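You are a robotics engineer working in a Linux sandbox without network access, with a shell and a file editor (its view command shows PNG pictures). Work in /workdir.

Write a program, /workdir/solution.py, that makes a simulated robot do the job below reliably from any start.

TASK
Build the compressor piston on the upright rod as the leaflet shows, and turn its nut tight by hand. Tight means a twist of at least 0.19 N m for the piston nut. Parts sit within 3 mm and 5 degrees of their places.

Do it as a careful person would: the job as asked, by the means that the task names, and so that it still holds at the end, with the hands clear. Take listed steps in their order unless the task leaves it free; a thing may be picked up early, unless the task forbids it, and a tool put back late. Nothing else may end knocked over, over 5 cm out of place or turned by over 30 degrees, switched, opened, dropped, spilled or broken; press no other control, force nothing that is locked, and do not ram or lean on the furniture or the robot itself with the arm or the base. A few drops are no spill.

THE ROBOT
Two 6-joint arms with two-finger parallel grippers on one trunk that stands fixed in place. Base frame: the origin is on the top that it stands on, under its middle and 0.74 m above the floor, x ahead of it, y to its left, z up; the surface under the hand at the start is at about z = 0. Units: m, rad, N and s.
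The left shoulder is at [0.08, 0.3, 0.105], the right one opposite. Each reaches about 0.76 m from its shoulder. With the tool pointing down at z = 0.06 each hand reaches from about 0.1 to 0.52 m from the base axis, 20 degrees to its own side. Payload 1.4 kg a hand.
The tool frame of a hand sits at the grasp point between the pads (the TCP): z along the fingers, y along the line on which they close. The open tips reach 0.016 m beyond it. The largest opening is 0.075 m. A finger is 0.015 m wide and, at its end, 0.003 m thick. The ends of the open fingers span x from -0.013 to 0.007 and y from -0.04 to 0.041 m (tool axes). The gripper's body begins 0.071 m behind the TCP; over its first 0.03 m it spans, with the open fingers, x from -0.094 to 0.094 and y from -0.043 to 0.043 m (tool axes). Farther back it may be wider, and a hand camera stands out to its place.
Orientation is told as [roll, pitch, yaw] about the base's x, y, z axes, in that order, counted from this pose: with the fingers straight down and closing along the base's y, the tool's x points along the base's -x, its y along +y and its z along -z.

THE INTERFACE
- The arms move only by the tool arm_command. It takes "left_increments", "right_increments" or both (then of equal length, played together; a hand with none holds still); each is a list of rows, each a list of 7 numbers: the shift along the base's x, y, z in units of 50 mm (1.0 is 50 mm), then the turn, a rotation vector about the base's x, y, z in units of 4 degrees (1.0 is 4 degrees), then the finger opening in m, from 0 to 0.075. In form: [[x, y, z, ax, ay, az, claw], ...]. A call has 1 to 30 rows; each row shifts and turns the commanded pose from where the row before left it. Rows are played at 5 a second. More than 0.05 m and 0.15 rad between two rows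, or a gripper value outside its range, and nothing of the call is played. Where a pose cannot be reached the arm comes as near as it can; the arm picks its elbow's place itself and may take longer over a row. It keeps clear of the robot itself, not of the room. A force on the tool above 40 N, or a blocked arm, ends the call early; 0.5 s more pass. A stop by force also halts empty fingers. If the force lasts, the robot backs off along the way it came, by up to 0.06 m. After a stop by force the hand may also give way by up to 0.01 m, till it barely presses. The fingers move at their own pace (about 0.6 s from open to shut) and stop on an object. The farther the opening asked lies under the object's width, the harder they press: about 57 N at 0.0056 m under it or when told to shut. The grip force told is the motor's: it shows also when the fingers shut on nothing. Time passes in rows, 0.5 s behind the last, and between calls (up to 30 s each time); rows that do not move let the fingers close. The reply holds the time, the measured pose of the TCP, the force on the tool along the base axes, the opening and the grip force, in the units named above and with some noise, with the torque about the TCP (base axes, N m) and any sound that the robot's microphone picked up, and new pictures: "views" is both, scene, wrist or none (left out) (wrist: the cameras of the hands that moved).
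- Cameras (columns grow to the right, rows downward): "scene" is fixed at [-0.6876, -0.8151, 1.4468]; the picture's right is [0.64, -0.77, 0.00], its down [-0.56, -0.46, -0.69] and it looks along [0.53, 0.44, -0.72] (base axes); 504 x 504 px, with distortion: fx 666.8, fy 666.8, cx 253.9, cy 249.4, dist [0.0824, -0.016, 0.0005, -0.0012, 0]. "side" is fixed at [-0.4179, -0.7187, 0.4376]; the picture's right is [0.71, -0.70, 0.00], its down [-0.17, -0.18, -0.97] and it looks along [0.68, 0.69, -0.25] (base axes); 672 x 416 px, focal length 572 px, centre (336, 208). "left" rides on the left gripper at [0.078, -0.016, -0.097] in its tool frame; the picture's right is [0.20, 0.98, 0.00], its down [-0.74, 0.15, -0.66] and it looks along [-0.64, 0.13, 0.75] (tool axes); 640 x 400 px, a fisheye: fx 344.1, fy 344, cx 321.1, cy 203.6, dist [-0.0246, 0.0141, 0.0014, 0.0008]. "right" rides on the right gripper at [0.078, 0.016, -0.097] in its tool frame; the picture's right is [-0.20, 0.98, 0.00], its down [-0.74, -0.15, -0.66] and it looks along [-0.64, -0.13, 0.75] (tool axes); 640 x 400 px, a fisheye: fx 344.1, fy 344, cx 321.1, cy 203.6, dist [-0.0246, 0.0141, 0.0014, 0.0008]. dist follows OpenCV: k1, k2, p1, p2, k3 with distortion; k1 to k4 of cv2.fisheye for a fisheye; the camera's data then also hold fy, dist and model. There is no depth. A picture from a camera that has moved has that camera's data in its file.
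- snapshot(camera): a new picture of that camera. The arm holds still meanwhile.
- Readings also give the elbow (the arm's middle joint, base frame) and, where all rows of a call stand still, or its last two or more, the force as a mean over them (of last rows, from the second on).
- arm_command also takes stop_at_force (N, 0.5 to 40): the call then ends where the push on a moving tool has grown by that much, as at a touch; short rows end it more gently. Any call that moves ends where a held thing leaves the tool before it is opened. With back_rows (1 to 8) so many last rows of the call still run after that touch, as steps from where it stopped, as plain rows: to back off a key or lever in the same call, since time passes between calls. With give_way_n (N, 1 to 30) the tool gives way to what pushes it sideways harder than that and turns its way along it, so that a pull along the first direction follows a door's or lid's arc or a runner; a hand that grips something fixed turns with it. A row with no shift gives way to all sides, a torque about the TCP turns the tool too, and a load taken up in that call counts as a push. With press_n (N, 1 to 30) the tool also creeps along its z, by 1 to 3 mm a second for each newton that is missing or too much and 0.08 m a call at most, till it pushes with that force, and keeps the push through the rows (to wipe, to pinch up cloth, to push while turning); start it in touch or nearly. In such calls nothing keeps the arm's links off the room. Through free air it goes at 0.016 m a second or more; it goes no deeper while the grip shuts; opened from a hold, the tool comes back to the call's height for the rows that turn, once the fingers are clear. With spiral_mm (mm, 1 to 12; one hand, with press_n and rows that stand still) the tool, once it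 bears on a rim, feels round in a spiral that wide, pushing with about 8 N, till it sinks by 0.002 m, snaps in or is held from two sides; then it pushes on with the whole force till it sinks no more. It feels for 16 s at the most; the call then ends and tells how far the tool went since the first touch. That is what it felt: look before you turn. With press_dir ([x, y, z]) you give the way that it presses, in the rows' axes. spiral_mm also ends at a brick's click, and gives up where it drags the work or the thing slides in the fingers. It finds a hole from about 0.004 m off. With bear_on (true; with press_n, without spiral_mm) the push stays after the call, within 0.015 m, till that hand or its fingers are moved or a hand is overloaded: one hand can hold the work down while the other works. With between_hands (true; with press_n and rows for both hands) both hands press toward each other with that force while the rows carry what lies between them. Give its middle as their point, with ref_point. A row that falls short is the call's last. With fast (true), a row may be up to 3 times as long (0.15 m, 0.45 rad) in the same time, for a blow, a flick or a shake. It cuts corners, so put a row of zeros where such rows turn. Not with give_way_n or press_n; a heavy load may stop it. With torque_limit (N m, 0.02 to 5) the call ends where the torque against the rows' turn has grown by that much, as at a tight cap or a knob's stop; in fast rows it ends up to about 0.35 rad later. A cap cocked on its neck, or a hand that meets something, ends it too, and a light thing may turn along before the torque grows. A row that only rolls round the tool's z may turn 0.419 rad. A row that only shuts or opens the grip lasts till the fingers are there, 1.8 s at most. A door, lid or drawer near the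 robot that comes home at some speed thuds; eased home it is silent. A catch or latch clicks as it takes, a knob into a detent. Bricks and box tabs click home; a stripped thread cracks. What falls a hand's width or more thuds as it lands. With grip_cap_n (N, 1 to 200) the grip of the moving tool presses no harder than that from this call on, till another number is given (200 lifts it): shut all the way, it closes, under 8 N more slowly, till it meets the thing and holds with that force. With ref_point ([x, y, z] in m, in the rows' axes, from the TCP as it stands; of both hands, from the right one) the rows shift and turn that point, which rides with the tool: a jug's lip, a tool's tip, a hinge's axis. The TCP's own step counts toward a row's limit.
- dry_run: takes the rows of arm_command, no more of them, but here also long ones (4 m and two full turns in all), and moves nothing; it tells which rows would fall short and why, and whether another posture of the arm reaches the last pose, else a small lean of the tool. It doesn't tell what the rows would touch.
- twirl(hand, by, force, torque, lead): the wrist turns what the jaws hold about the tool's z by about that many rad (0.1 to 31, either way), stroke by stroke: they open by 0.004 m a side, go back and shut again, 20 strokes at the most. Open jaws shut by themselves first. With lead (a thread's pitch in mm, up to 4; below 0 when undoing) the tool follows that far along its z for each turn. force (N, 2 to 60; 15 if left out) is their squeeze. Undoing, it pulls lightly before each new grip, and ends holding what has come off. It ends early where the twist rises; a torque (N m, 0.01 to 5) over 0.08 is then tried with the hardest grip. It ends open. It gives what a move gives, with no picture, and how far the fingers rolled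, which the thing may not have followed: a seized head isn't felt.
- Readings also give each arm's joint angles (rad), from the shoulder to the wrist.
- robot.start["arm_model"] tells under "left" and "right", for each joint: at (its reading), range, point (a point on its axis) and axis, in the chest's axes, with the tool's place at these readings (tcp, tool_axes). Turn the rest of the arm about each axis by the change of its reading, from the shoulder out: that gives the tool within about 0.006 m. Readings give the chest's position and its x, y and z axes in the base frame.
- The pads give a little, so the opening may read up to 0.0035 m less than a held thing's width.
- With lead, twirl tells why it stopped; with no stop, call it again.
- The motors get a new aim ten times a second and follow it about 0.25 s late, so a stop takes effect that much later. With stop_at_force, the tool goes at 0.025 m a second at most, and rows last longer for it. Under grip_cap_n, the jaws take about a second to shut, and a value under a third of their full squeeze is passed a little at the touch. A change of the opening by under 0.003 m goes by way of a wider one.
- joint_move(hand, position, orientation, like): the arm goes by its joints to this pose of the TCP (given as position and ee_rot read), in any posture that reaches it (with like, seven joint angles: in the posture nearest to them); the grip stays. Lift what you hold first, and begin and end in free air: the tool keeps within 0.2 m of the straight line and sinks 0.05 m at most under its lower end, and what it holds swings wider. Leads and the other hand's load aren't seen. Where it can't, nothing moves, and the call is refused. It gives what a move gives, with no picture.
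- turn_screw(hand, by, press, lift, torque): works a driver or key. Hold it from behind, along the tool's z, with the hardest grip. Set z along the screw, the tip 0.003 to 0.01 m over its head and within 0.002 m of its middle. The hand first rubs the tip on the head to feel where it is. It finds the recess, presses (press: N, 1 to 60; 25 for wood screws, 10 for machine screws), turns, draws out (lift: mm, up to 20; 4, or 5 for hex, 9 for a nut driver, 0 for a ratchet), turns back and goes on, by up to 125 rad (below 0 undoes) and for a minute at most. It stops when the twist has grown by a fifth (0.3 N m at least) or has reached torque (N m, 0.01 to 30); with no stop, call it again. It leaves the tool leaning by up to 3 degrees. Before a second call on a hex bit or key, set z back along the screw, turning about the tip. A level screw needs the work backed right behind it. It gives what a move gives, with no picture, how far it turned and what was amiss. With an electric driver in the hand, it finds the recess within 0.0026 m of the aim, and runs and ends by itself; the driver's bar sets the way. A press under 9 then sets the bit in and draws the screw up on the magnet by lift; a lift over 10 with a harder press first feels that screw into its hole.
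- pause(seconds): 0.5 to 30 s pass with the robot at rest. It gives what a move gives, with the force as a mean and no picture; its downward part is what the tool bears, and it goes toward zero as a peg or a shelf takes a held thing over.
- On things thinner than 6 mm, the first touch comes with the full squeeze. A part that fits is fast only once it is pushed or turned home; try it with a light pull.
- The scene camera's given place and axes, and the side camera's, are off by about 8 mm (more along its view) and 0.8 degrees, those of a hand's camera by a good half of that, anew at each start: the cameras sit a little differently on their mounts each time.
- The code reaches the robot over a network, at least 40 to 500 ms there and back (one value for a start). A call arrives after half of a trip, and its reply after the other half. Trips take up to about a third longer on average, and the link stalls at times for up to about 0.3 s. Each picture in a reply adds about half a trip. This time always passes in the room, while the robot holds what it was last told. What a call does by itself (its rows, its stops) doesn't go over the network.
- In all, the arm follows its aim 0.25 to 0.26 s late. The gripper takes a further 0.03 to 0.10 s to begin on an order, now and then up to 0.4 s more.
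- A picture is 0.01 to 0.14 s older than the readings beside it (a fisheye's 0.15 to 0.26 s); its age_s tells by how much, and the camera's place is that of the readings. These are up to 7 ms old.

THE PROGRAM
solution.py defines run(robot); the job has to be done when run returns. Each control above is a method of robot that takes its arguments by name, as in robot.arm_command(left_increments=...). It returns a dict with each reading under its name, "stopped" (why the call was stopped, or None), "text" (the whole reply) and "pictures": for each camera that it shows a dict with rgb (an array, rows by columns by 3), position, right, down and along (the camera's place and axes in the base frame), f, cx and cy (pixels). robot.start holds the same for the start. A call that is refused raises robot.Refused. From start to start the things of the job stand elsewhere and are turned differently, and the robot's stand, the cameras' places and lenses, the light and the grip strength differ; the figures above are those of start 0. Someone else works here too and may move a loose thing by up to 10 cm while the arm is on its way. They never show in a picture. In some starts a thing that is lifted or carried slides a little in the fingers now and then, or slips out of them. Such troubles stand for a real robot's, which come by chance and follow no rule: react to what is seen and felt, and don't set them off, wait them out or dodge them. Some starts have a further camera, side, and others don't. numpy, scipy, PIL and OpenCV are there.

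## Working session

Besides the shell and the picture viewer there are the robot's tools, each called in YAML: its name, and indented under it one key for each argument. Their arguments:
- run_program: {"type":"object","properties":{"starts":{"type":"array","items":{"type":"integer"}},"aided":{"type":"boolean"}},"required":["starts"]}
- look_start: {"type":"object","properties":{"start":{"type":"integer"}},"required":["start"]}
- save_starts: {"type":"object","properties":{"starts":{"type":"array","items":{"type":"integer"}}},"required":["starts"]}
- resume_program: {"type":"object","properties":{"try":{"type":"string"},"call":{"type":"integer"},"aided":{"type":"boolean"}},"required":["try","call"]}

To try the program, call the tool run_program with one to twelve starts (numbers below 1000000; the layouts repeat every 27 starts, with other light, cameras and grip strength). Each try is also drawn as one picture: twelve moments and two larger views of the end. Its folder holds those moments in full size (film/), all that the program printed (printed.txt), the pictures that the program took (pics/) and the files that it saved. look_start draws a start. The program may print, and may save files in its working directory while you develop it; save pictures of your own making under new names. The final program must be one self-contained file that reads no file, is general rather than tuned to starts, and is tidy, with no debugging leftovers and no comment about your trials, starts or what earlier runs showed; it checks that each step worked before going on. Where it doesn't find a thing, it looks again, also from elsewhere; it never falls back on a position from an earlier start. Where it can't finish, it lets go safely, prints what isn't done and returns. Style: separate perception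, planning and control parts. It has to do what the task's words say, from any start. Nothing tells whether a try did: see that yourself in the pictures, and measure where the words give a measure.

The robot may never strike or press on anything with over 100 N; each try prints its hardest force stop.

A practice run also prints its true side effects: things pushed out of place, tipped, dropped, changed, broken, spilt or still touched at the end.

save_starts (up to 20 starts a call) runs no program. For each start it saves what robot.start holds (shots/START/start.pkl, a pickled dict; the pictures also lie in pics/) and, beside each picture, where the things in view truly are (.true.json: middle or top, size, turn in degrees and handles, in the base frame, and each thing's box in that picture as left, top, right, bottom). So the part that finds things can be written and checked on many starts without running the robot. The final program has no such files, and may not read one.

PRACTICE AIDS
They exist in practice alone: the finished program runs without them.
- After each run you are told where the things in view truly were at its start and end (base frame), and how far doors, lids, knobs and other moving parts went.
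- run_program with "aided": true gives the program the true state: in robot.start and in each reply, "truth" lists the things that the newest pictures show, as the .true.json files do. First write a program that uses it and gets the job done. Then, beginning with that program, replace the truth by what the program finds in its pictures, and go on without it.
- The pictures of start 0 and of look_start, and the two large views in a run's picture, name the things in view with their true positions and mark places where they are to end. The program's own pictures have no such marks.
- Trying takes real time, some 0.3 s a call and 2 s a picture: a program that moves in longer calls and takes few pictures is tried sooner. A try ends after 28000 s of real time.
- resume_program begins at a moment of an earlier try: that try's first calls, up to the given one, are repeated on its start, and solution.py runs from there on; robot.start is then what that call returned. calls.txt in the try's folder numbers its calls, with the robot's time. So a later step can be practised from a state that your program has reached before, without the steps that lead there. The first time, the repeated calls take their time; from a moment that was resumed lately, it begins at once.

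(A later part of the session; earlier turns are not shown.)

```bash
cd /workdir; cat src/e_planning.py
```

```text
# =============================================================================================
# Planning
# =============================================================================================

# ---- Keeping clear: the arm is modelled as balls (rows of x, y, z, radius), the things as columns ----

# Slices of a finger: z in the tool frame, x of its far edge, and its thickness.
FINGER_SLICES = [(0.0157, -0.008, 0.003), (0.002, -0.018, 0.005), (-0.012, -0.028, 0.0075), (-0.026, -0.038, 0.013),
                 (-0.040, -0.050, 0.020), (-0.047, -0.068, 0.023), (-0.053, -0.094, 0.025)]


def finger_balls(opening):
    rows = []
    for z, far, thick in FINGER_SLICES:
        rim = [(x, thick) for x in np.linspace(TIP[0], far, 2 + int((TIP[0] - far) / 0.016))] + [(TIP[0], 0.0), (far, 0.0)]
        rows += [(x, sign * (opening / 2 + y), z, 0.0) for sign in (1, -1) for x, y in rim]
    return np.array(rows)


def palm_balls():
    return np.array([(x, y, -0.068, 0.008) for x in np.linspace(-0.087, -0.001, 9) for y in np.linspace(-0.036, 0.036, 7)])


def body_balls(side):
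    """The gripper's body, its wrist and its camera."""
    rows = [(x, y, -0.083, 0.018) for x in (-0.077, -0.044, -0.011) for y in (-0.026, 0.0, 0.026)]
    rows += [(-0.044, 0.0, z, 0.033) for z in (-0.12, -0.15, -0.18)]
    rows += [(0.078, -0.016, -0.097, 0.018), (0.05, -0.016, -0.112, 0.012), (0.022, -0.012, -0.125, 0.012)]
    return np.array(rows) * [1, SIDES[side], 1, 1]


def link_balls(points):
    """The upper arm and the forearm, from the points on the joints' axes."""
    shares = np.linspace(0.0, 1.0, 7)[:, None]
    upper, fore = (points[..., None, i, :] * (1 - shares) + points[..., None, i + 1, :] * shares for i in (1, 2))
    centres = np.concatenate([upper, fore, points[..., 4:5, :]], -2)
    return np.concatenate([centres, np.full(centres.shape[:-1] + (1,), 0.04)], -1)


def load_balls(kind, hold):
    """A part that is held at a pose in the tool frame."""
    rim = np.vstack([circle(kind.radius, height, 10)[0] for height in (0.0, kind.height)] + [np.zeros(3)])
    return np.c_[apply(hold, rim), np.zeros(len(rim))]


def placed(T, balls):
    centres = apply(T, balls[:, :3])
    return np.concatenate([centres, np.broadcast_to(balls[:, 3:], centres.shape[:-1] + (1,))], -1)


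def gap_between(balls, others):
    apart = np.linalg.norm(balls[..., :, None, :3] - others[..., None, :, :3], axis=-1)
    return (apart - balls[..., :, None, 3] - others[..., None, :, 3]).min((-1, -2))


def gap_to_column(balls, across, top):
    """The least gap between balls and a column, given their level distance from its wall."""
    above = balls[..., 2] - top
    outside = np.hypot(np.maximum(across, 0.0), np.maximum(above, 0.0))
    return (outside + np.minimum(np.maximum(across, above), 0.0) - balls[..., 3]).min(-1)


def other_side(side):
    return next(name for name in SIDES if name != side)


class Scene:
    """The obstacles for one arm: all that is known on the table, and the other arm in its given posture."""
    LEAFLET_HEIGHT, LEAFLET_SLOPE = 0.27, 0.1
    TRUNK = [(np.zeros(3), 0.06, 0.12), (np.array([-0.04, 0.0, 0.0]), 0.05, 0.7)]

    def __init__(self, world, side, other_joints, without=None, fingers_may_meet=False):
        self.world, self.side, self.arm = world, side, world.arms[side]
        tool, points, _ = world.arms[other_side(side)].linkage(other_joints)
        fingers = [] if fingers_may_meet else [placed(tool, finger_balls(OPEN)[::6] + [0, 0, 0, 0.015])]
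        self.other = np.vstack([link_balls(points), placed(tool, body_balls(other_side(side))), *fingers])
        self.leaflet = world.leaflet_distance()
        self.columns = self.TRUNK + [(arm.chain.base, 0.045, 0.06) for arm in world.arms.values()]
        self.columns += [(part.middle, part.kind.radius, part.outline[:, 2].max()) for part in world.parts if part is not without]
        if world.fixture:
            self.columns += [(world.fixture.place, radius, top) for radius, top in
                             ((0.026 if world.stack else 0.016, world.stack_top), (0.007, SHOULDER), (0.0055, ROD_TOP))]

    def gap_to_things(self, balls):
        gaps = [gap_to_column(balls, np.linalg.norm(balls[..., :2] - place[:2], axis=-1) - radius, top)
                for place, radius, top in self.columns]
        if self.world.fixture:
            local = np.abs(apply(inverse(self.world.fixture.pose), balls[..., :3])[..., :2])
            for box in (PLATE, (BLOCK[0] + 0.008, BLOCK[1] + 0.008, BLOCK[2])):
                beyond = local - box[:2]
                across = np.linalg.norm(np.maximum(beyond, 0.0), axis=-1) + np.minimum(beyond.max(-1), 0.0)
                gaps.append(gap_to_column(balls, across, box[2]))
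        cells = np.round((balls[..., :2] - TABLE_GRID[0, 0, :2]) / CELL).astype(int)
        across = self.leaflet[tuple(np.moveaxis(np.clip(cells, 0, np.array(self.leaflet.shape) - 1), -1, 0))]
        gaps.append(gap_to_column(balls, across + self.LEAFLET_SLOPE * balls[..., 2] * (across > 0), self.LEAFLET_HEIGHT))
        return np.min(gaps, 0)

    def gaps(self, q, opening=None, load=None):
        """The arm's least gaps in each posture, to the things and to the robot. With no opening, the fingers are left out."""
        tool, points, _ = self.arm.linkage(q + self.arm.error(q))
        links, body, palm = link_balls(points), placed(tool, body_balls(self.side)), placed(tool, palm_balls())
        extras = [balls for balls in (opening and finger_balls(opening), load) if balls is not None]
        hand = np.concatenate([body, palm] + [placed(tool, balls) for balls in extras], -2)
        coarse = np.concatenate([body] + [placed(tool, balls[::3]) for balls in extras], -2)
        shoulder = np.array([[*self.arm.chain.base[:2], z, 0.06] for z in (0.02, 0.07)])
        to_things = [(body[..., 2] - body[..., 3]).min(-1) + 0.003, self.gap_to_things(hand),
                     self.gap_to_things(links[..., 3:, :]) - 0.01]
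        to_robot = [gap_between(links, self.other) - 0.02, gap_between(coarse, self.other) - 0.02,
                    gap_between(coarse, shoulder) - 0.018, gap_between(coarse, links[..., :5, :]) - 0.015]
        return np.stack([np.min(to_things, 0), np.min(to_robot, 0)])

    def clearance(self, q, opening=None, load=None):
        return self.gaps(q, opening, load).min(0)

    def rate(self, poses, opening=None, load=None):
        """Postures for rows of poses, and a score for each row: 0 at best, minus infinity where it can't be done."""
        q, room = self.arm.solve(poses)
        room, gaps = room.min(-1), np.full((2, len(q)), -1.0)
        reached = room > 0.05
        if reached.any():
            gaps[:, reached] = self.gaps(q[reached], opening, load).min(-1)
        score = 100 * np.minimum(gaps - 0.013, 0.0).sum(0) + 4 * np.minimum(room - 0.22, 0.0) - 3.0 * (gaps[1] < 0.002)
        return q, np.where((gaps[0] > 0.002) & (gaps[1] > -0.015), score, -np.inf)


# ---- Poses ----

LEANS = np.array([-0.3, -0.15, 0.0, 0.15, 0.3, 0.38, 0.46, 0.54, 0.62, 0.7, 0.78, 0.84])
TABLE_LEANS = (-0.5, 0.84)
HOVER, STANDOFF, RAISE, NUT_OPENING = 0.022, 0.04, 0.04, 0.043
SURVEY = [(0.3, 0.30, 0.17, 0.2, 0.0), (0.4, 0.19, 0.16, 0.0, 0.1), (-0.15, 0.17, 0.14, -0.05, 0.0), (-0.7, 0.17, 0.16, 0.05, 0.0),
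          (-1.1, 0.17, 0.15, 0.0, -0.5), (-0.75, 0.22, 0.24, 0.4, 0.0), (-0.2, 0.30, 0.22, 0.35, 0.0), (0.2, 0.36, 0.08, 0.6, 0.0)]
PARKED = (0.9, 0.25, 0.22, 0.3, 0.0)
DETOURS = [(0.3, 0.12, 0.4), (0.2, 0.14, 0.1), (0.14, 0.165, 0.12), (0.4, 0.13, 0.6), (0.22, 0.22, 0.3), (0.32, 0.26, 0.55),
           (0.42, 0.26, 0.7), (0.3, 0.32, 0.9)]


def polar_pose(arm, side, outward, radius, height, lean, twist):
    """A tool pose told from an arm's own base, with angles counted away from the robot's middle."""
    sign = SIDES[side]
    return pose(arm.chain.base + radius * heading(sign * outward) + height * UP, attitude(sign * (outward + twist), lean))


def parked_posture(world, side):
    return world.arms[side].solve(polar_pose(world.arms[side], side, *PARKED))[0]


def grip_pose(kind, place, yaw, lean):
    """The tool poses at which the fingertips straddle an upright part."""
    axes = attitude(yaw, lean)
    share = np.interp(lean, [-0.3, 0.3], [0.15, 0.85])[..., None]
    contact = np.einsum("...ij,...j->...i", axes, share * TIP + (1 - share) * FAR_TIP)
    lowest = np.minimum(axes[..., 2, :] @ TIP, axes[..., 2, :] @ FAR_TIP)
    return pose(place - contact * [1, 1, 0] + np.multiply.outer(kind.grip_height - lowest, UP), axes)


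def rim_pose(kind, yaw, lean):
    """The tool poses, in a part's own frame, at which the pads meet its widest rim from any side."""
    axes = attitude(yaw, lean)
    return pose(kind.solids[0].high / 2 * UP - axes @ PAD, axes)


def backed_off(tool, height=STANDOFF, slant=0.5):
    """The tool drawn up and back, squarely to the line on which its fingers close."""
    way, closing = UP - slant * heading(yaw_of(tool)), tool[..., :3, 1]
    return shifted(tool, height * (way - (way * closing).sum(-1, keepdims=True) * closing))


def drawn_back(tool, distance):
    return tool @ pose(-distance * UP)


def carrying(hold, place, yaw):
    """The tool poses that put a held part upright at a place, with the fingers pointing toward yaw."""
    axes = rotation(np.multiply.outer(yaw - yaw_of(hold[:3, :3].T), UP)) @ hold[:3, :3].T
    return pose(place - axes @ hold[:3, 3], axes)


def usual_hold(kind, lean):
    return inverse(grip_pose(kind, np.zeros(3), 0.0, lean))


def opening_for(width):
    return min(OPEN, width + 0.019)


def excess_lean(hold):
    """By how much the hand would have to lean farther than the table lets it, to set a held part down upright."""
    lean = np.arctan2(-hold[0, 2], -hold[2, 2])
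    return lean - np.clip(lean, *TABLE_LEANS)


def needs_handover(kind, hold):
    return kind.is_carrier and abs(excess_lean(hold)) > 0.6


def resting_frame(kind, width, hold):
    """The frame in the tool that meets the table when a held part is set down, as nearly upright as may be."""
    if abs(excess_lean(hold)) > 1.05:
        hold = hold @ kind.flip
    axes = rotation([0.0, -excess_lean(hold), 0.0]) @ hold[:3, :3]
    points, middle = np.vstack([apply(hold, kind.rims), finger_balls(width)[:, :3]]), kind.middle(hold)
    return pose(middle + ((points - middle) @ axes[:, 2]).min() * axes[:, 2], axes)


# ---- Choices ----

@dataclass
class Grip:
    """A way to take a part: the tool's pose in the part's frame, and the width that the jaws meet there."""
    side: str
    part: Thing
    local: np.ndarray
    width: float
    score: float

    @property
    def pose(self):
        return self.part.pose @ self.local

    @property
    def opening(self):
        return opening_for(self.width) if self.part.lies_flat else self.width + 0.013

    def likeness(self, other):
        step = difference(self.pose, other.pose)
        return (self.side == other.side and np.linalg.norm(step[:3]) < 0.025) * np.exp(-(step[3:] @ step[3:]) / 0.3 ** 2)


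def working_scene(world, side, without=None):
    return Scene(world, side, parked_posture(world, other_side(side)), without)


def plan_mounting(scene, kind, hold):
    """The best yaw at which to lower a held part onto the rod, and its score."""
    world = scene.world
    turns = np.linspace(-0.75, 0.75, 7)
    yaws = scene.arm.chain.bearing(world.fixture.place) + turns
    heights = np.linspace(world.seat_of(kind), ROD_TOP + HOVER, 3)
    _, score = scene.rate(np.stack([carrying(hold, world.fixture.place + z * UP, yaws) for z in heights], 1))
    score = score - 0.5 * np.abs(turns)
    return yaws[score.argmax()], score.max()


@dataclass
class Strokes:
    """How the nut is turned: the hand, which leans, swings clockwise round the rod from the first yaw to the last."""
    side: str
    lean: float
    first: float
    last: float

    def pose(self, place, yaw):
        return grip_pose(NUT, place + 0.002 * UP, yaw, self.lean)

    def start_for(self, spin):
        """The earliest yaw at which the jaws meet two flats of the nut."""
        return min(self.first, self.first + 0.15 - (self.first + 0.15 - spin) % (np.pi / 3))


def plan_strokes(world, nut):
    """The arm, lean and range of yaw that give the widest strokes with ease, or None."""
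    best = (-np.inf, None)
    for side, arm in world.arms.items():
        scene, yaws = working_scene(world, side, nut), arm.chain.bearing(nut.place) + np.radians(np.arange(90, -91, -5))
        for lean in LEANS[LEANS > 0.2]:
            way = Strokes(side, lean, 0.0, 0.0)
            tools = np.stack([way.pose(world.fixture.place + z * UP, yaws) for z in (world.stack_top + 0.01, THREAD_TOP + 0.01)], 1)
            score = scene.rate(tools, NUT_OPENING)[1]
            for steps, worth in ((26, 3.0), (23, 2.7), (14, 0.0)):
                windows = np.lib.stride_tricks.sliding_window_view(score, steps + 1)
                eases = windows.min(1) + windows.mean(1) + worth - lean
                start = eases.argmax()
                best = max(best, (eases[start], replace(way, first=yaws[start], last=yaws[start + steps])), key=lambda entry: entry[0])
    return best[1]


def flat_grips(scene, part, worth):
    """The grips from above for a part that lies flat, each worth as much as its lean."""
    bearing, spin = scene.arm.chain.bearing(part.place), spin_of(part.pose)
    turns = np.linspace(-1.6, 1.6, 17)
    if part.kind is NUT:
        turns = wrapped(spin - bearing, np.pi / 3) + np.arange(-2, 3) * np.pi / 3
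    return [Grip(scene.side, part, grip_pose(part.kind, np.zeros(3), bearing + turn - spin, lean), part.kind.grip_width, worth[lean])
            for turn in turns for lean in LEANS]


def stray_grips(scene, part):
    """The grips for a part that lies in any way. Those that make it easy to set it upright are worth most."""
    kind, yaws, grips = part.kind, np.arange(24) * np.pi / 12, []
    ways = [(grip_pose(kind, lift * UP, yaws, np.full(24, lean)), kind.grip_width, -150.0 * lift)
            for lift in (0.0, 0.003) for lean in LEANS]
    ways += [(rim_pose(kind, yaws, np.full(24, lean)), 2 * kind.radius, -0.7) for lean in np.arange(-3.1, 3.1, 0.15)]
    for poses, width, worth in ways:
        for local in poses[(part.pose @ poses)[:, 2, 2] < -0.6]:
            grip, hold = Grip(scene.side, part, local, width, 0.0), kind.way_up(inverse(local), -UP)
            effort = 2.5 if needs_handover(kind, hold) else 3.0 * abs(excess_lean(hold))
            grip.score = 20.0 + worth - effort - 1.5 * abs(grip.pose[2, 1]) + grip.pose[2, 2] * -1.0
            if effort < 2.7 and apply(grip.pose, finger_balls(grip.opening)[:, :3])[:, 2].min() > 0.001:
                grips.append(grip)
    return grips


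def rate_grips(scene, grips):
    """Those of a part's grips that the arm can do, with their ease added to their scores."""
    if not grips:
        return []
    part, tools, rated = grips[0].part, np.stack([grip.pose for grip in grips]), []
    lift = max(RAISE, scene.world.is_over_stack(part.middle) * (ROD_TOP + HOVER - part.place[2]))
    turns = wrapped(yaw_of(tools) - scene.arm.chain.bearing(part.place))
    for opening in {grip.opening for grip in grips}:
        chosen = np.flatnonzero([grip.opening == opening for grip in grips])
        tool = tools[chosen]
        eases = scene.rate(np.stack([tool, backed_off(tool), shifted(tool, lift * UP)], 1), opening)[1] - 0.25 * turns[chosen] ** 2
        rated += [replace(grips[i], score=grips[i].score + ease) for i, ease in zip(chosen, eases) if ease > -np.inf]
    return rated


def plan_grips(world, kind, tried):
    """The ways to take a part of a kind, best first. Those that let it go straight onto the rod rank higher."""
    grips = []
    for side in SIDES:
        scene, worth = working_scene(world, side), {lean: -3.5 - 0.5 * abs(lean - 0.3) for lean in LEANS}
        for lean in LEANS[LEANS > 0.2]:
            worth[lean] = max(worth[lean], plan_mounting(scene, kind, usual_hold(kind, lean))[1] - 0.8 * lean)
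        for part in world.loose(kind):
            scene = working_scene(world, side, part)
            grips += rate_grips(scene, flat_grips(scene, part, worth) if part.lies_flat else stray_grips(scene, part))
    return sorted(grips, key=lambda grip: 2.0 * sum(grip.likeness(other) for other in tried) - grip.score)


def plan_handover(world, side, kind, width, hold):
    """How a held carrier can pass to the other hand: the giver's posture and the taker's pose in the part's frame, or None."""
    toward = -SIDES[side] * np.array([0.9, 1.3, 1.7, 2.1])
    axes = np.array([tipped(tilt, way) @ rotation(spin * UP) for tilt in (0.7, 1.0, 1.3, 1.6, 1.9) for way in toward
                     for spin in np.arange(12) * np.pi / 6])
    parts = np.vstack([pose(place, axes) for place in ([0.2, 0.0, 0.22], [0.3, 0.0, 0.27], [0.4, 0.0, 0.24])])
    q, eases = working_scene(world, side).rate((parts @ inverse(hold))[:, None], width, load_balls(kind, hold))
    turn, lean = (x.ravel() for x in np.meshgrid(np.radians([-120, -90, -60, 60, 90, 120]), [0.38, 0.54, 0.7]))
    locals_ = grip_pose(kind, np.zeros(3), yaw_of(inverse(hold)) + turn, lean)
    best = (-np.inf, None)
    for i in np.flatnonzero(eases > max(-3.0, eases.max() - 1.0)):
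        scene, tool = Scene(world, other_side(side), q[i, 0], fingers_may_meet=True), parts[i] @ locals_
        postures, score = scene.rate(np.stack([tool, drawn_back(tool, STANDOFF)], 1), opening_for(kind.grip_width))
        twist = np.abs(postures[:, 0] - scene.arm.chain.home)[:, 4:].sum(1) + np.abs(q[i, 0] - world.arms[side].chain.home)[4:].sum()
        score = score + eases[i] - 2.0 * np.cos(turn) ** 2 - lean - 0.3 * twist
        best = max(best, (score.max(), (q[i, 0], locals_[score.argmax()])), key=lambda entry: entry[0])
    return best[1]


def plan_set_down(scene, kind, width, hold):
    """A free spot for a held part from where it is easy to take again, and the hand's yaw there; or None."""
    chain, sign = scene.arm.chain, SIDES[scene.side]
    outward, radius = (x.ravel() for x in np.meshgrid(np.linspace(-1.1, 0.2, 14), np.linspace(0.24, 0.42, 7)))
    spots = chain.base + radius[:, None] * heading(sign * outward)
    approach = spots[:, None] - np.multiply.outer([0.0, 0.06, 0.12], heading(sign * outward)).swapaxes(0, 1)
    free = scene.gap_to_things(np.concatenate([approach, np.zeros(approach.shape[:-1] + (1,))], -1) + [0, 0, 0.001, 0])
    cells = np.round((spots[:, :2] - TABLE_GRID[0, 0, :2]) / CELL).astype(int)
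    on_table = cv2.erode(scene.world.bare.astype(np.uint8), np.ones((25, 25)))[tuple(cells.T)] > 0
    tool = carrying(resting_frame(kind, width, hold), spots, sign * outward)
    _, score = scene.rate(np.stack([tool, backed_off(tool), shifted(tool, RAISE * UP)], 1), opening_for(width), load_balls(kind, hold))
    score = score + 20 * np.minimum(free, 0.06) - 3 * np.abs(radius - 0.35) - 2.0 * ~on_table
    return (spots[score.argmax()], sign * outward[score.argmax()]) if score.max() > -np.inf else None


def plan_looks(world, spot, earlier):
    """Arms and postures with a good view of a spot, best first. Places far from the earlier cameras rank higher."""
    looks = []
    turn, lean, distance = (x.ravel() for x in np.meshgrid(np.linspace(-1.5, 1.5, 7), [-0.7, -0.45, -0.2, 0.05, 0.3], [0.2, 0.27, 0.36]))
    for side, arm in world.arms.items():
        axes = attitude(arm.chain.bearing(spot) + turn, lean)
        sight = axes @ arm.mount[:3, :3] @ np.array([0.0, -0.3, 0.95])
        eyes = spot - distance[:, None] * sight
        tool, scene = pose(eyes - axes @ arm.mount[:3, 3], axes), working_scene(world, side)
        q, score = scene.rate(tool[:, None], OPEN)
        lines = spot + 0.01 * UP - (distance[:, None] * np.linspace(0.1, 0.8, 15))[..., None] * sight[:, None]
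        hidden = scene.gap_to_things(np.concatenate([lines, np.zeros(lines.shape[:-1] + (1,))], -1)) < 0.0
        known = np.max([0.0 * turn] + [np.exp(-((eyes - eye) ** 2).sum(1) / 0.1 ** 2) for eye in earlier], 0)
        score = score - 0.3 * np.abs(turn) - 3 * distance - sight[:, 2] - 2.0 * hidden - known
        looks += [(score[i], side, q[i, 0]) for i in np.flatnonzero((score > -np.inf) & (tool[:, 2, 3] > 0.08))]
    return [look[1:] for look in sorted(looks, key=lambda look: -look[0])[:4]]


def plan_watch(world, side, busy_postures):
    """Postures from which an arm's camera sees the rod from the side while the other arm works there, best first."""
    arm, rod = world.arms[side], world.fixture.place
    turn, lean, distance = (x.ravel() for x in np.meshgrid(np.linspace(-0.9, 0.9, 13), [0.3, 0.45, 0.6], [0.23, 0.26, 0.3, 0.34]))
    yaw = arm.chain.bearing(rod) + turn
    axes = attitude(yaw, lean)
    tool = pose(rod + 0.115 * UP - distance[:, None] * (axes @ arm.mount[:3, 2]) - axes @ arm.mount[:3, 3], axes)
    rated = [Scene(world, side, busy).rate(tool[:, None], OPEN) for busy in busy_postures]
    across = np.abs(np.cos(yaw - yaw_of(world.arms[other_side(side)].true_tool(busy_postures[0]))))
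    score = np.min([score for _, score in rated], 0) - 1.5 * across ** 2 - 0.2 * np.abs(turn) - 6 * distance - np.abs(lean - 0.5)
    postures = []
    while score.max() > -6.0 and len(postures) < 4:
        best = score.argmax()
        postures.append(rated[0][0][best, 0])
        score[np.abs(turn - turn[best]) < 0.35] = -np.inf
    return postures


# ---- Paths ----

def between(a, b, spacing):
    return np.linspace(a, b, 2 + int(np.abs(b - a).max() / spacing))


def plan_route(scene, start, goal, opening, load=None):
    """Postures that lead from start to goal along straight lines in joint space, or None."""
    chain = scene.arm.chain
    ends = scene.clearance(np.stack([start, goal]), opening, load)

    def is_clear(a, b):
        path = between(a, b, 0.025)
        far = np.linalg.norm(path[:, None] - np.stack([start, goal]), axis=-1)
        needed = np.minimum(0.014, (ends - 0.002 + 0.03 * far).min(1))
        height = scene.arm.true_tool(path)[:, 2, 3]
        return np.all(scene.clearance(path, opening, load) >= needed) and height.min() > min(0.05, height[0], height[-1]) - 0.005

    if is_clear(start, goal):
        return [goal]
    raised = chain.solve(np.stack([polar_pose(scene.arm, scene.side, 0.0, *shape, 0.0) for shape in DETOURS]))[0]
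    vias = [np.r_[turn, q[1:]] for q in raised for turn in (start[0], (start[0] + goal[0]) / 2, goal[0])]
    for end in (start, goal):
        tool = chain.forward(end)[0]
        q, room = chain.solve(np.stack([shifted(tool, 0.06 * UP), shifted(tool, 0.13 * UP), backed_off(tool, 0.08),
                                        shifted(tool, -0.07 * heading(yaw_of(tool))), drawn_back(tool, 0.07)]), end)
        vias += list(q[room > 0.03])
    nodes = np.array([start, goal] + vias)
    nodes = nodes[np.r_[True, True, scene.clearance(nodes[2:], opening, load) > 0.01]]
    lengths = np.linalg.norm((nodes[:, None] - nodes) * [1.0, 1.0, 1.0, 0.6, 0.4, 0.3], axis=-1) + 0.1
    lengths[0, 1], passed = 0.0, set()
    while True:
        before = dijkstra(lengths, indices=0, return_predecessors=True)[1]
        if before[1] < 0:
            return None
        route = [1]
        while route[0] != 0:
            route.insert(0, before[route[0]])
        for a, b in zip(route, route[1:]):
            if (a, b) not in passed and not is_clear(nodes[a], nodes[b]):
                lengths[a, b] = 0.0
                break
            passed.add((a, b))
        else:
            return list(nodes[route[1:]])
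```

```bash
cd /workdir; head -c 29000 src/f_control.py
```

```text
# =============================================================================================
# Control
# =============================================================================================

class Trouble(Exception):
    """A step did not go as planned."""


class Link:
    """The connection to the robot, and its latest reply."""
    ROWS_A_CALL = 30

    def __init__(self, robot):
        self.robot, self.reply = robot, robot.start

    def play(self, rows, views="none", **options):
        """Plays each side's rows. Tells why they ended early, or None."""
        count = len(next(iter(rows.values())))
        for first in range(0, count, self.ROWS_A_CALL):
            last = first + self.ROWS_A_CALL
            increments = {f"{side}_increments": own[first:last] for side, own in rows.items()}
            try:
                self.reply = self.robot.arm_command(**increments, views=views if last >= count else "none", **options)
            except self.robot.Refused as refusal:
                return str(refusal)
            why = self.reply["stopped"] or next((line for line in self.reply["text"].splitlines() if "out of reach" in line), None)
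            if why:
                return why
        return None


class Hand:
    """One arm as the motors see it: its readings, the pose it was last told (its aim), and plain moves."""
    STRIDE, SWING, MOST_LAG = 0.04, 0.13, 0.025

    def __init__(self, link, side):
        start = link.reply
        self.link, self.side = link, side
        self.chain = Chain(start["arm_model"][side], pose(start["chest position"], np.transpose(start["chest axes"])))
        self.lens = Lens(start["pictures"][side])
        picture = start["pictures"][side]
        axes = Rotation.from_matrix(np.transpose([picture["right"], picture["down"], picture["along"]])).as_matrix()
        self.told_mount = inverse(self.read) @ pose(picture["position"], axes)
        self.aim, self.opening = self.read, OPEN

    def reading(self, name):
        return self.link.reply[f"{self.side}_{name}"]

    @property
    def read(self):
        return pose(self.reading("position"), Rotation.from_euler("xyz", self.reading("ee_rot")).as_matrix() @ FINGERS_DOWN)

    @property
    def joints(self):
        return self.chain.solve(self.read, np.array(self.reading("joint angles"))[self.chain.used])[0]

    def view(self):
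        return View(Station(self.side, self.joints), self.lens, self.link.reply["pictures"][self.side]["rgb"], self.reading("width"))

    def rows_needed(self, step, pace=1.0):
        return max(1, int(np.ceil(max(np.linalg.norm(step[:3]) / self.STRIDE, np.linalg.norm(step[3:]) / self.SWING) / pace)))

    def rows_to(self, goal, count):
        step = difference(goal, self.aim) / count
        self.aim = goal
        return [np.r_[step[:3] / 0.05, np.degrees(step[3:]) / 4, self.opening].tolist()] * count

    def play(self, goals, pace=1.0, rest=0, **options):
        """Moves the aim through poses, then rests for some rows. Tells why that ended early, or None."""
        rows = []
        for goal in goals:
            rows += self.rows_to(goal, self.rows_needed(difference(goal, self.aim), pace))
        why = self.link.play({self.side: rows + self.rows_to(self.aim, 1) * rest}, **options)
        if not why and np.linalg.norm((self.aim - self.read)[:3, 3]) > self.MOST_LAG:
            why = "something holds the hand back"
            self.link.play({self.side: self.rows_to(self.read, self.rows_needed(difference(self.read, self.aim)))})
        elif why:
            self.aim = self.read
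        return why

    def move(self, goals, **options):
        why = self.play(goals, **options)
        if why:
            raise Trouble(f"the {self.side} arm's move ended early: {why}")

    def shift(self, step, **options):
        self.move([nudged(self.aim, step)], **options)

    def follow(self, postures):
        path = [self.joints]
        for q in postures:
            tools = self.chain.forward(np.linspace(path[-1], q, 21))[0]
            count = self.rows_needed(20 * np.abs(difference(tools[1:], tools[:-1])).max(0))
            path += list(np.linspace(path[-1], q, count + 1)[1:])
        self.move(self.chain.forward(np.array(path[1:]))[0])

    def set_fingers(self, opening):
        self.opening = opening
        self.move([], rest=1)

    def check_width(self, width, tolerance=0.0035):
        if abs(self.reading("width") + 0.001 - width) > tolerance:
            raise Trouble(f"it is not gripped as it should be: the fingers are {self.reading('width') * 1000:.0f} mm apart")

    def take_picture(self):
        self.move([], rest=1, views="wrist")
        return self.view()


@dataclass
class Held:
    """A part in the fingers: the width at which they hold it, and its pose in the frame of that hand's camera."""
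    hand: Hand
    kind: Kind
    width: float
    seen_as: np.ndarray


class Worker:
    """Moves that draw on what is known: looking, travelling, and steering the hands to true poses."""

    def __init__(self, robot):
        self.link = Link(robot)
        self.hands = {side: Hand(self.link, side) for side in SIDES}
        self.world, self.held, self.eyes = None, None, []

    def arm(self, hand):
        return self.world.arms[hand.side]

    def tool(self, hand):
        return self.arm(hand).true_tool(hand.joints)

    @property
    def hold(self):
        return self.arm(self.held.hand).mount @ self.held.seen_as

    @property
    def held_pose(self):
        return self.tool(self.held.hand) @ self.hold

    def scene(self, hand, without=None):
        return Scene(self.world, hand.side, self.hands[other_side(hand.side)].joints, without)

    # ---- Looking ----

    def survey(self):
        """Sweeps both cameras over the table, finds the things and calibrates the arms."""
        views = {side: [hand.view()] for side, hand in self.hands.items()}
        for shape in SURVEY:
            goals = {hand: polar_pose(hand, side, *shape) for side, hand in self.hands.items()}
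            count = max(hand.rows_needed(difference(goal, hand.aim)) for hand, goal in goals.items())
            rows = {hand.side: hand.rows_to(goal, count) + hand.rows_to(goal, 1) for hand, goal in goals.items()}
            if self.link.play(rows, views="wrist"):
                for hand in self.hands.values():
                    hand.aim = hand.read
                continue
            for side, hand in self.hands.items():
                views[side].append(hand.view())
        self.world = World({side: ArmEstimate(hand.chain, fit_mount(views[side], hand.told_mount)) for side, hand in self.hands.items()})
        self.world.discover(views["left"] + views["right"])

    def look(self, hand):
        """Takes a picture and learns from it, also how the held part sits. Gives the view and the things found."""
        view, blockers = self.arm(hand).locate(hand.take_picture()), []
        if self.held and self.held.hand is hand:
            fit = fit_aloft(view, self.held.kind, view.camera @ self.held.seen_as, self.world.blockers(view))
            if fit:
                self.held.seen_as = inverse(view.camera) @ fit.pose
            blockers = [(self.held.kind.solids, view.camera @ self.held.seen_as)]
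        return view, self.world.take_in(view, blockers)

    def look_from_two_sides(self, hand, kind, expected):
        """The pose of a part at the rod, seen by the working hand's camera and by the other's, or None."""
        watcher = self.hands[other_side(hand.side)]
        why = self.link.play({each.side: each.rows_to(each.aim, 1) for each in (hand, watcher)}, views="wrist")
        if why:
            raise Trouble(f"the arms did not hold still: {why}")
        own, side = (self.arm(each).locate(each.view()) for each in (hand, watcher))
        fingers, tool = finger_balls(hand.reading("width"))[:, :3], self.tool(hand)
        in_front = (fingers[:, 1] * (inverse(tool) @ side.camera)[1, 3] > 0) & (fingers[:, 2] > -0.045)
        side.clear[side.region(apply(tool, fingers[in_front]))] = 0.0
        found = self.world.triangulate([own, side], kind, expected)
        if self.held and found is not None:
            self.held.seen_as = inverse(own.camera) @ found
        return found

    def look_at(self, spot):
        """Looks at a spot from a new place, with either hand. Gives the view, or None, and the things found."""
        for side, posture in plan_looks(self.world, spot, self.eyes):
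            hand = self.hands[side]
            try:
                self.take_turn(hand)
                self.travel(hand, posture, OPEN)
                view, found = self.look(hand)
            except Trouble:
                continue
            self.eyes.append(view.camera[:3, 3])
            return view, found
        return None, []

    def search(self, is_found, rank):
        """Looks at spot after spot till something is found. A part that lies oddly has to show in a second view."""
        spots, stray, refuted = sorted(self.world.search_spots(), key=rank), None, []
        while stray or (spots and not is_found()):
            view, found = self.look_at(stray.middle if stray else spots.pop(0))
            if stray and stray not in found:
                self.world.forget(stray)
                refuted.append(stray)
            stray = view and len(refuted) < 12 and self.world.sight_stray(view, refuted)
            spots = [spot for spot in spots if not (view and self.world.shows(view, spot))]
        if is_found():
            self.eyes = []
        return bool(is_found())

    # ---- Moving ----

    def take_hold(self, hand, kind, width, T):
        """Notes that a hand has shut on a part at this pose."""
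        tool = self.tool(hand)
        self.held = Held(hand, kind, width, inverse(tool @ self.arm(hand).mount) @ kind.way_up(T, -tool[:3, 2]))

    def check_grip(self):
        self.held.hand.check_width(self.held.width)

    def route(self, hand, goal, opening):
        if opening is None:
            return plan_route(self.scene(hand), hand.joints, goal, self.held.width, load_balls(self.held.kind, self.hold))
        return plan_route(self.scene(hand), hand.joints, goal, opening)

    def travel(self, hand, goal, opening=None):
        """Goes to a posture along a clear route, with the held part or else with the fingers at an opening."""
        route = self.route(hand, goal, opening)
        if route is None:
            raise Trouble(f"there is no clear way for the {hand.side} arm")
        hand.opening = opening or hand.opening
        hand.follow(route)

    def posture_for(self, hand, tool, near=None):
        q, room = self.arm(hand).solve(tool, near)
        if room < 0.0:
            raise Trouble(f"the {hand.side} arm can't reach the pose that is needed")
        return q

    def reading_for(self, hand, tool):
        return hand.chain.forward(self.posture_for(hand, tool, hand.joints))[0]

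    def park(self, hand):
        parked = parked_posture(self.world, hand.side)
        if np.abs(hand.joints - parked).max() > 0.08:
            self.travel(hand, parked, OPEN)

    def take_turn(self, hand):
        self.park(self.hands[other_side(hand.side)])

    def steer(self, hand, tool, gain=1.0):
        """Shifts the aim by what lies between the tool and a true pose, sideways only by a share. Gives the error left."""
        goal = self.reading_for(hand, tool)
        hand.shift(difference(goal, hand.read) * [gain, gain, 1.0, gain, gain, gain], pace=0.6)
        return difference(hand.read, goal)

    def settle(self, hand, tool, tolerance=0.001):
        for gain in (1.0, 0.7, 0.6, 0.5, 0.5):
            error = self.steer(hand, tool, gain)
            if np.abs(error[:3]).max() < tolerance and np.abs(error[3:]).max() < 0.015:
                break

    def glide(self, hand, tools, **options):
        """Moves the aim by the steps between true poses, so that a push that is on stays on."""
        readings, q = [], hand.joints
        for tool in tools:
            q = self.posture_for(hand, tool, q)
            readings.append(hand.chain.forward(q)[0])
        lead = difference(hand.aim, readings[0])
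        return hand.play([nudged(reading, lead) for reading in readings[1:]], **options)


class Builder(Worker):
    """The job: fetches each part in the leaflet's order, puts it on the rod, and runs the nut down."""
    TRIES, MOST_STROKES = 10, 60
    TWIST_STOP, TWIST_TIGHT = 0.3, 0.36

    def __init__(self, robot):
        super().__init__(robot)
        self.tried_grips = []

    def build(self):
        self.survey()
        self.search(lambda: self.world.fixture and not self.world.missing(), self.world.least_seen)
        if not self.search(lambda: self.world.fixture, self.world.least_seen):
            raise Trouble("the rod was not found")
        self.assemble()

    def assemble(self):
        for kind in self.world.needed:
            self.install(kind)

    def install(self, kind):
        """Mounts the next part, with new tries after a trouble."""
        world = self.world
        for attempt in range(self.TRIES):
            try:
                if attempt:
                    self.empty_hands()
                    self.search(lambda: not world.missing(), world.from_last_loss)
                if any(self.search(lambda: world.loose(kind), world.least_seen) for _ in range(2)):
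                    return self.mount(kind)
            except Trouble as trouble:
                print(f"{kind.name}: {trouble}")
            else:
                raise Trouble(f"the {kind.name} was not found")
        raise Trouble(f"the {kind.name} could not be mounted")

    def mount(self, kind):
        seated = [part for part in self.world.loose(kind) if self.world.is_seated(kind, part.pose)]
        if seated:
            self.world.add_to_stack(seated[0])
        else:
            self.fetch(kind)
            self.put_on()
        if kind is NUT:
            self.screw_down()

    def empty_hands(self):
        if self.held:
            self.world.last_loss = self.held_pose[:3, 3]
            if self.held.hand.reading("width") > 0.005:
                self.set_down()
            self.held = None
        for hand in self.hands.values():
            if hand.opening == 0.0:
                self.let_go(hand, OPEN)

    def withdraw(self):
        """Lets go safely and takes both hands clear of the work."""
        for step in (self.empty_hands, *[lambda hand=hand: self.park(hand) for hand in self.hands.values()]):
            try:
                step()
            except Trouble as trouble:
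                print(trouble)

    # ---- Taking a part ----

    def fetch(self, kind):
        """Ends holding a part of this kind in a way that lets it go onto the rod."""
        grips = plan_grips(self.world, kind, self.tried_grips)
        if not grips:
            raise Trouble("there is no way to take it")
        lay_flat = grips[0].part.lies_flat
        self.tried_grips.append(grips[0])
        self.pick(grips[0])
        if needs_handover(kind, self.hold):
            self.hand_over()
        elif not lay_flat:
            raise Trouble("it has to be laid flat first")
        if plan_mounting(self.scene(self.held.hand), kind, self.hold)[1] == -np.inf:
            raise Trouble("it has to be taken in another way")

    def pick(self, grip):
        hand, part = self.hands[grip.side], grip.part
        self.take_turn(hand)
        self.travel(hand, self.posture_for(hand, backed_off(grip.pose)), grip.opening)
        self.sight_part(hand, grip)
        self.steer(hand, backed_off(grip.pose, 0.012, 0.0))
        self.steer(hand, backed_off(grip.pose, 0.005, 0.0), 0.7)
        self.sight_part(hand, grip)
        self.settle(hand, grip.pose)
        hand.set_fingers(0.0)
        self.world.parts.remove(part)
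        self.take_hold(hand, part.kind, grip.width, part.pose)
        self.check_grip()
        hand.shift(np.r_[RAISE * UP, 0, 0, 0], pace=0.4)
        self.look(hand)
        self.check_grip()

    def sight_part(self, hand, grip):
        if grip.part not in self.look(hand)[1]:
            self.world.forget(grip.part)
            raise Trouble("it is no longer where it was")
        if self.scene(hand, grip.part).rate(grip.pose[None, None], grip.opening)[1][0] == -np.inf:
            raise Trouble("there is no room for the fingers after all")

    def hand_over(self):
        """Turns a carrier over by passing it to the other hand, which takes it by its hub."""
        giver, kind = self.held.hand, self.held.kind
        taker = self.hands[other_side(giver.side)]
        plan = plan_handover(self.world, giver.side, kind, self.held.width, self.hold)
        if plan is None:
            raise Trouble("it can't be turned over")
        posture, local = plan
        self.travel(giver, posture)
        self.look(giver)
        self.check_grip()
        self.travel(taker, self.posture_for(taker, drawn_back(self.held_pose @ local, 0.06)), opening_for(kind.grip_width))
        try:
            self.receive(taker, local)
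        finally:
            empty = giver if self.held.hand is taker else taker
            empty.set_fingers(OPEN)
            empty.move([drawn_back(empty.aim, 0.05)], pace=0.5)
        self.take_turn(taker)
        self.look(taker)
        self.check_grip()

    def receive(self, hand, local):
        """Steers a hand by its own camera onto the part that the other one holds out, and shuts it."""
        kind, offered = self.held.kind, self.held_pose
        for distance, doubt in ((0.03, 0.006), (0.012, 0.003), (0.0, 0.002)):
            fit = fit_aloft(self.arm(hand).locate(hand.take_picture()), kind, offered, (), doubt)
            if not fit or fit.support < 0.65:
                raise Trouble("the other hand does not see it")
            offered = fit.pose
            self.settle(hand, drawn_back(offered @ local, distance), 0.001 + 0.1 * distance)
        hand.set_fingers(0.0)
        hand.check_width(kind.grip_width)
        self.take_hold(hand, kind, kind.grip_width, offered)

    def set_down(self):
        """Puts the held part on a free spot of the table."""
        hand, kind, width = self.held.hand, self.held.kind, self.held.width
        if self.world.is_over_stack(kind.middle(self.held_pose)):
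            hand.shift(np.r_[max(0.0, ROD_TOP + HOVER - self.held_pose[2, 3]) * UP, 0, 0, 0], pace=0.4)
        self.take_turn(hand)
        plan = plan_set_down(self.scene(hand), kind, width, self.hold)
        if plan is None:
            raise Trouble("there is no free spot for it")
        spot, yaw = plan
        self.travel(hand, self.posture_for(hand, carrying(resting_frame(kind, width, self.hold), spot + RAISE * UP, yaw)))
        self.look(hand)
        resting = resting_frame(kind, width, self.hold)
        for height in (0.012, 0.003, -0.003):
            self.steer(hand, carrying(resting, spot + height * UP, yaw))
        self.world.parts.append(Thing.on_table(kind, self.tool(hand) @ resting))
        self.let_go(hand, opening_for(width))
        self.look(hand)

    # ---- Putting a part on the rod ----

    def over_rod(self, height, yaw):
        return carrying(self.hold, self.world.fixture.place + height * UP, yaw)

    def carry_over(self, yaw):
        """Brings the held part over the rod, and the other hand's camera to its side."""
        hand, watcher = self.held.hand, self.hands[other_side(self.held.hand.side)]
        postures = [self.posture_for(hand, self.over_rod(z, yaw)) for z in (ROD_TOP + HOVER, self.world.seat_of(self.held.kind))]
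        self.travel(hand, postures[0])
        self.check_grip()
        for watching in plan_watch(self.world, watcher.side, postures):
            try:
                return self.travel(watcher, watching, OPEN)
            except Trouble:
                continue

    def locate_held(self):
        self.check_grip()
        return self.look_from_two_sides(self.held.hand, self.held.kind, self.held_pose)

    def line_up(self, yaw):
        """Brings the held part from above to just over the place where it has to find its way."""
        hand, mouth = self.held.hand, self.world.mouth_of(self.held.kind)
        if self.held_pose[2, 3] > mouth + 0.03:
            self.steer(hand, self.over_rod(ROD_TOP + 0.01, yaw))
        self.steer(hand, self.over_rod(mouth + 0.011, yaw))
        self.locate_held()
        for height, gain in ((0.006, 1.0), (0.004, 0.6), (0.003, 0.5), (0.003, 0.5), (0.003, 0.5)):
            error = self.steer(hand, self.over_rod(mouth + height, yaw), gain)
            if height < 0.005 and np.linalg.norm(error[:2]) < 0.0008 and np.abs(error[3:]).max() < 0.012:
                break

    def rub(self, radius):
        """Takes the held part to the rod's axis and once round it, with the push that is on."""
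        hand = self.held.hand
        centre = shifted(hand.aim, 0.7 * (self.world.fixture.place - self.held_pose[:3, 3]) * [1, 1, 0])
        hand.move([centre, *shifted(centre, circle(radius, 0.0, 10)[0]), centre])

    def slide_down(self, yaw):
        """Lowers the held part with a light push, rubbing it round where it sticks. Tells whether it reached its seat."""
        hand, kind = self.held.hand, self.held.kind
        seat, narrows = self.world.seat_of(kind), min(self.world.mouth_of(kind), SHOULDER)
        radii = [0.002, 0.003, 0.004, 0.0055]
        told = height = self.held_pose[2, 3]
        while height > seat + 0.0015:
            target = max(seat - 0.006, height - (0.008 if height > narrows - 0.003 else 0.018))
            why = self.glide(hand, [self.over_rod(told, yaw), self.over_rod(target, yaw)], pace=0.2)
            if why:
                raise Trouble(f"the way down ended early: {why}")
            told, before, height = target, height, self.held_pose[2, 3]
            if height > max(before - 0.002, seat + 0.0015):
                if height < seat + 0.003 or not radii:
                    break
                self.rub(radii.pop(0))
                height = self.held_pose[2, 3]
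        self.check_grip()
        return height < seat + 0.003

    def put_on(self):
        hand, kind = self.held.hand, self.held.kind
        yaw = plan_mounting(self.scene(hand), kind, self.hold)[0]
        self.carry_over(yaw)
        for _ in range(4):
            self.line_up(yaw)
            if self.slide_down(yaw) or self.world.is_seated(kind, self.locate_held()):
                break
            print(f"{kind.name}: it did not go home, so it is lifted and lined up anew")
            self.steer(hand, self.over_rod(self.world.mouth_of(kind) + 0.02, yaw))
        else:
            raise Trouble("it does not go onto the rod")
        seated = self.world.on_axis(kind, self.world.seat_of(kind), spin_of(self.held_pose))
        self.let_go(hand, OPEN)
        if not self.world.is_seated(kind, self.look_from_two_sides(hand, kind, seated.pose)):
            self.world.last_loss = seated.place
            raise Trouble("it does not sit in its place")
        self.world.add_to_stack(seated)

    def let_go(self, hand, opening):
        self.held = None
        hand.set_fingers(opening)
        hand.move([backed_off(hand.aim, 0.02), backed_off(hand.aim, 0.05)], pace=0.5)

    # ---- Turning the nut ----

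    def screw_down(self):
        """Runs the nut down its thread stroke by stroke, and turns it tight."""
        world = self.world
        strokes = plan_strokes(world, world.nut)
        if strokes is None:
            raise Trouble("neither arm can turn the nut")
        hand = self.hands[strokes.side]
        self.take_turn(hand)
        tool = strokes.pose(world.nut.place, strokes.start_for(spin_of(world.nut.pose)))
        self.travel(hand, self.posture_for(hand, backed_off(tool, 0.03)), NUT_OPENING)
        self.sight_nut(hand)
        self.steer(hand, shifted(tool, 0.012 * UP))
        limit, stopped = self.TWIST_STOP, False
        for count in range(self.MOST_STROKES):
            if stopped or count % 3 == 0:
                self.sight_nut(hand)
            yaw = self.grip_nut(hand, strokes)
            if stopped and world.nut.place[2] < world.stack_top + 0.0012:
                if self.tighten(hand, strokes, yaw):
                    break
            else:
                limit = min(limit + 0.1 * stopped, 2 * self.TWIST_STOP)
                stopped = self.turn_nut(hand, strokes, yaw, strokes.last, torque_limit=limit)
            hand.set_fingers(NUT_OPENING)
            self.swing(hand, strokes, yaw_of(self.tool(hand)), strokes.start_for(spin_of(world.nut.pose)))
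        else:
            raise Trouble("it does not come tight")
        self.let_go(hand, NUT_OPENING)
        self.sight_nut(hand)
        if world.nut.place[2] > world.stack_top + 0.0015:
            raise Trouble("it does not sit on the end plate")

    def sight_nut(self, hand):
        self.look(hand)
        if not self.world.nut:
            raise Trouble("it is no longer on the rod")

    def swing(self, hand, strokes, start, end, sink=0.0, **options):
        """Swings the hand round the rod from one yaw to another. Tells why that ended early, or None."""
        end = start + wrapped(end - start)
        shares = np.linspace(0.0, 1.0, 2 + int(abs(end - start) / 0.12))
        return self.glide(hand, strokes.pose(self.world.nut.place - np.outer(sink * shares, UP), start + (end - start) * shares), **options)

    def grip_nut(self, hand, strokes):
        """Shuts the jaws on two flats of the nut. Gives the hand's yaw."""
        yaw = strokes.start_for(spin_of(self.world.nut.pose))
        self.settle(hand, strokes.pose(self.world.nut.place, yaw), 0.0015)
        hand.set_fingers(0.0)
        hand.check_width(NUT.grip_width, 0.002)
        return yaw

    def turn_nut(self, hand, strokes, start, end, **options):
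        """Turns the gripped nut and follows it down the thread. Tells whether the twist stopped that."""
        world = self.world
        why = self.swing(hand, strokes, start, end, PITCH * (start - end) / (2 * np.pi), **options)
        yaw = start + wrapped(yaw_of(self.tool(hand)) - start)
        world.move_nut(max(world.stack_top, world.nut.place[2] - PITCH * (start - yaw) / (2 * np.pi)), yaw)
        if why and "torque" not in why:
            raise Trouble(f"the stroke ended early: {why}")
        return bool(why)

    def twist(self, hand):
        """The torque about the rod with which the nut resists the hand."""
        arm = self.tool(hand)[:3, 3] - self.world.nut.place
        return hand.reading("wrist_torque")[2] + np.cross(arm, hand.reading("force"))[2]

    def tighten(self, hand, strokes, yaw):
        """Turns on in small steps till the nut bears the full twist. Tells whether it did."""
        hand.move([], rest=3)
        idle, twists = max(0.0, self.twist(hand)), [0.0, 0.0]
        while yaw > strokes.last and min(twists[-2:]) < self.TWIST_TIGHT:
            step = 0.012 + max(0.0, self.TWIST_TIGHT - twists[-1]) / 7
            self.turn_nut(hand, strokes, yaw, yaw - step, rest=3)
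            yaw, twists = yaw - step, twists + [self.twist(hand) - idle]
            if hand.reading("width") > NUT.grip_width + 0.0005:
                return max(twists) > 0.75 * self.TWIST_TIGHT
        return min(twists[-2:]) >= self.TWIST_TIGHT


def run(robot):
    builder = Builder(robot)
    try:
        builder.build()
    except Exception as trouble:
        left = builder.world.needed if builder.world else LEAFLET_ORDER
        print(f"Not done, as {trouble}. Still to be mounted or tightened: {', '.join(kind.name for kind in left)}")
    if builder.world:
        builder.withdraw()
```

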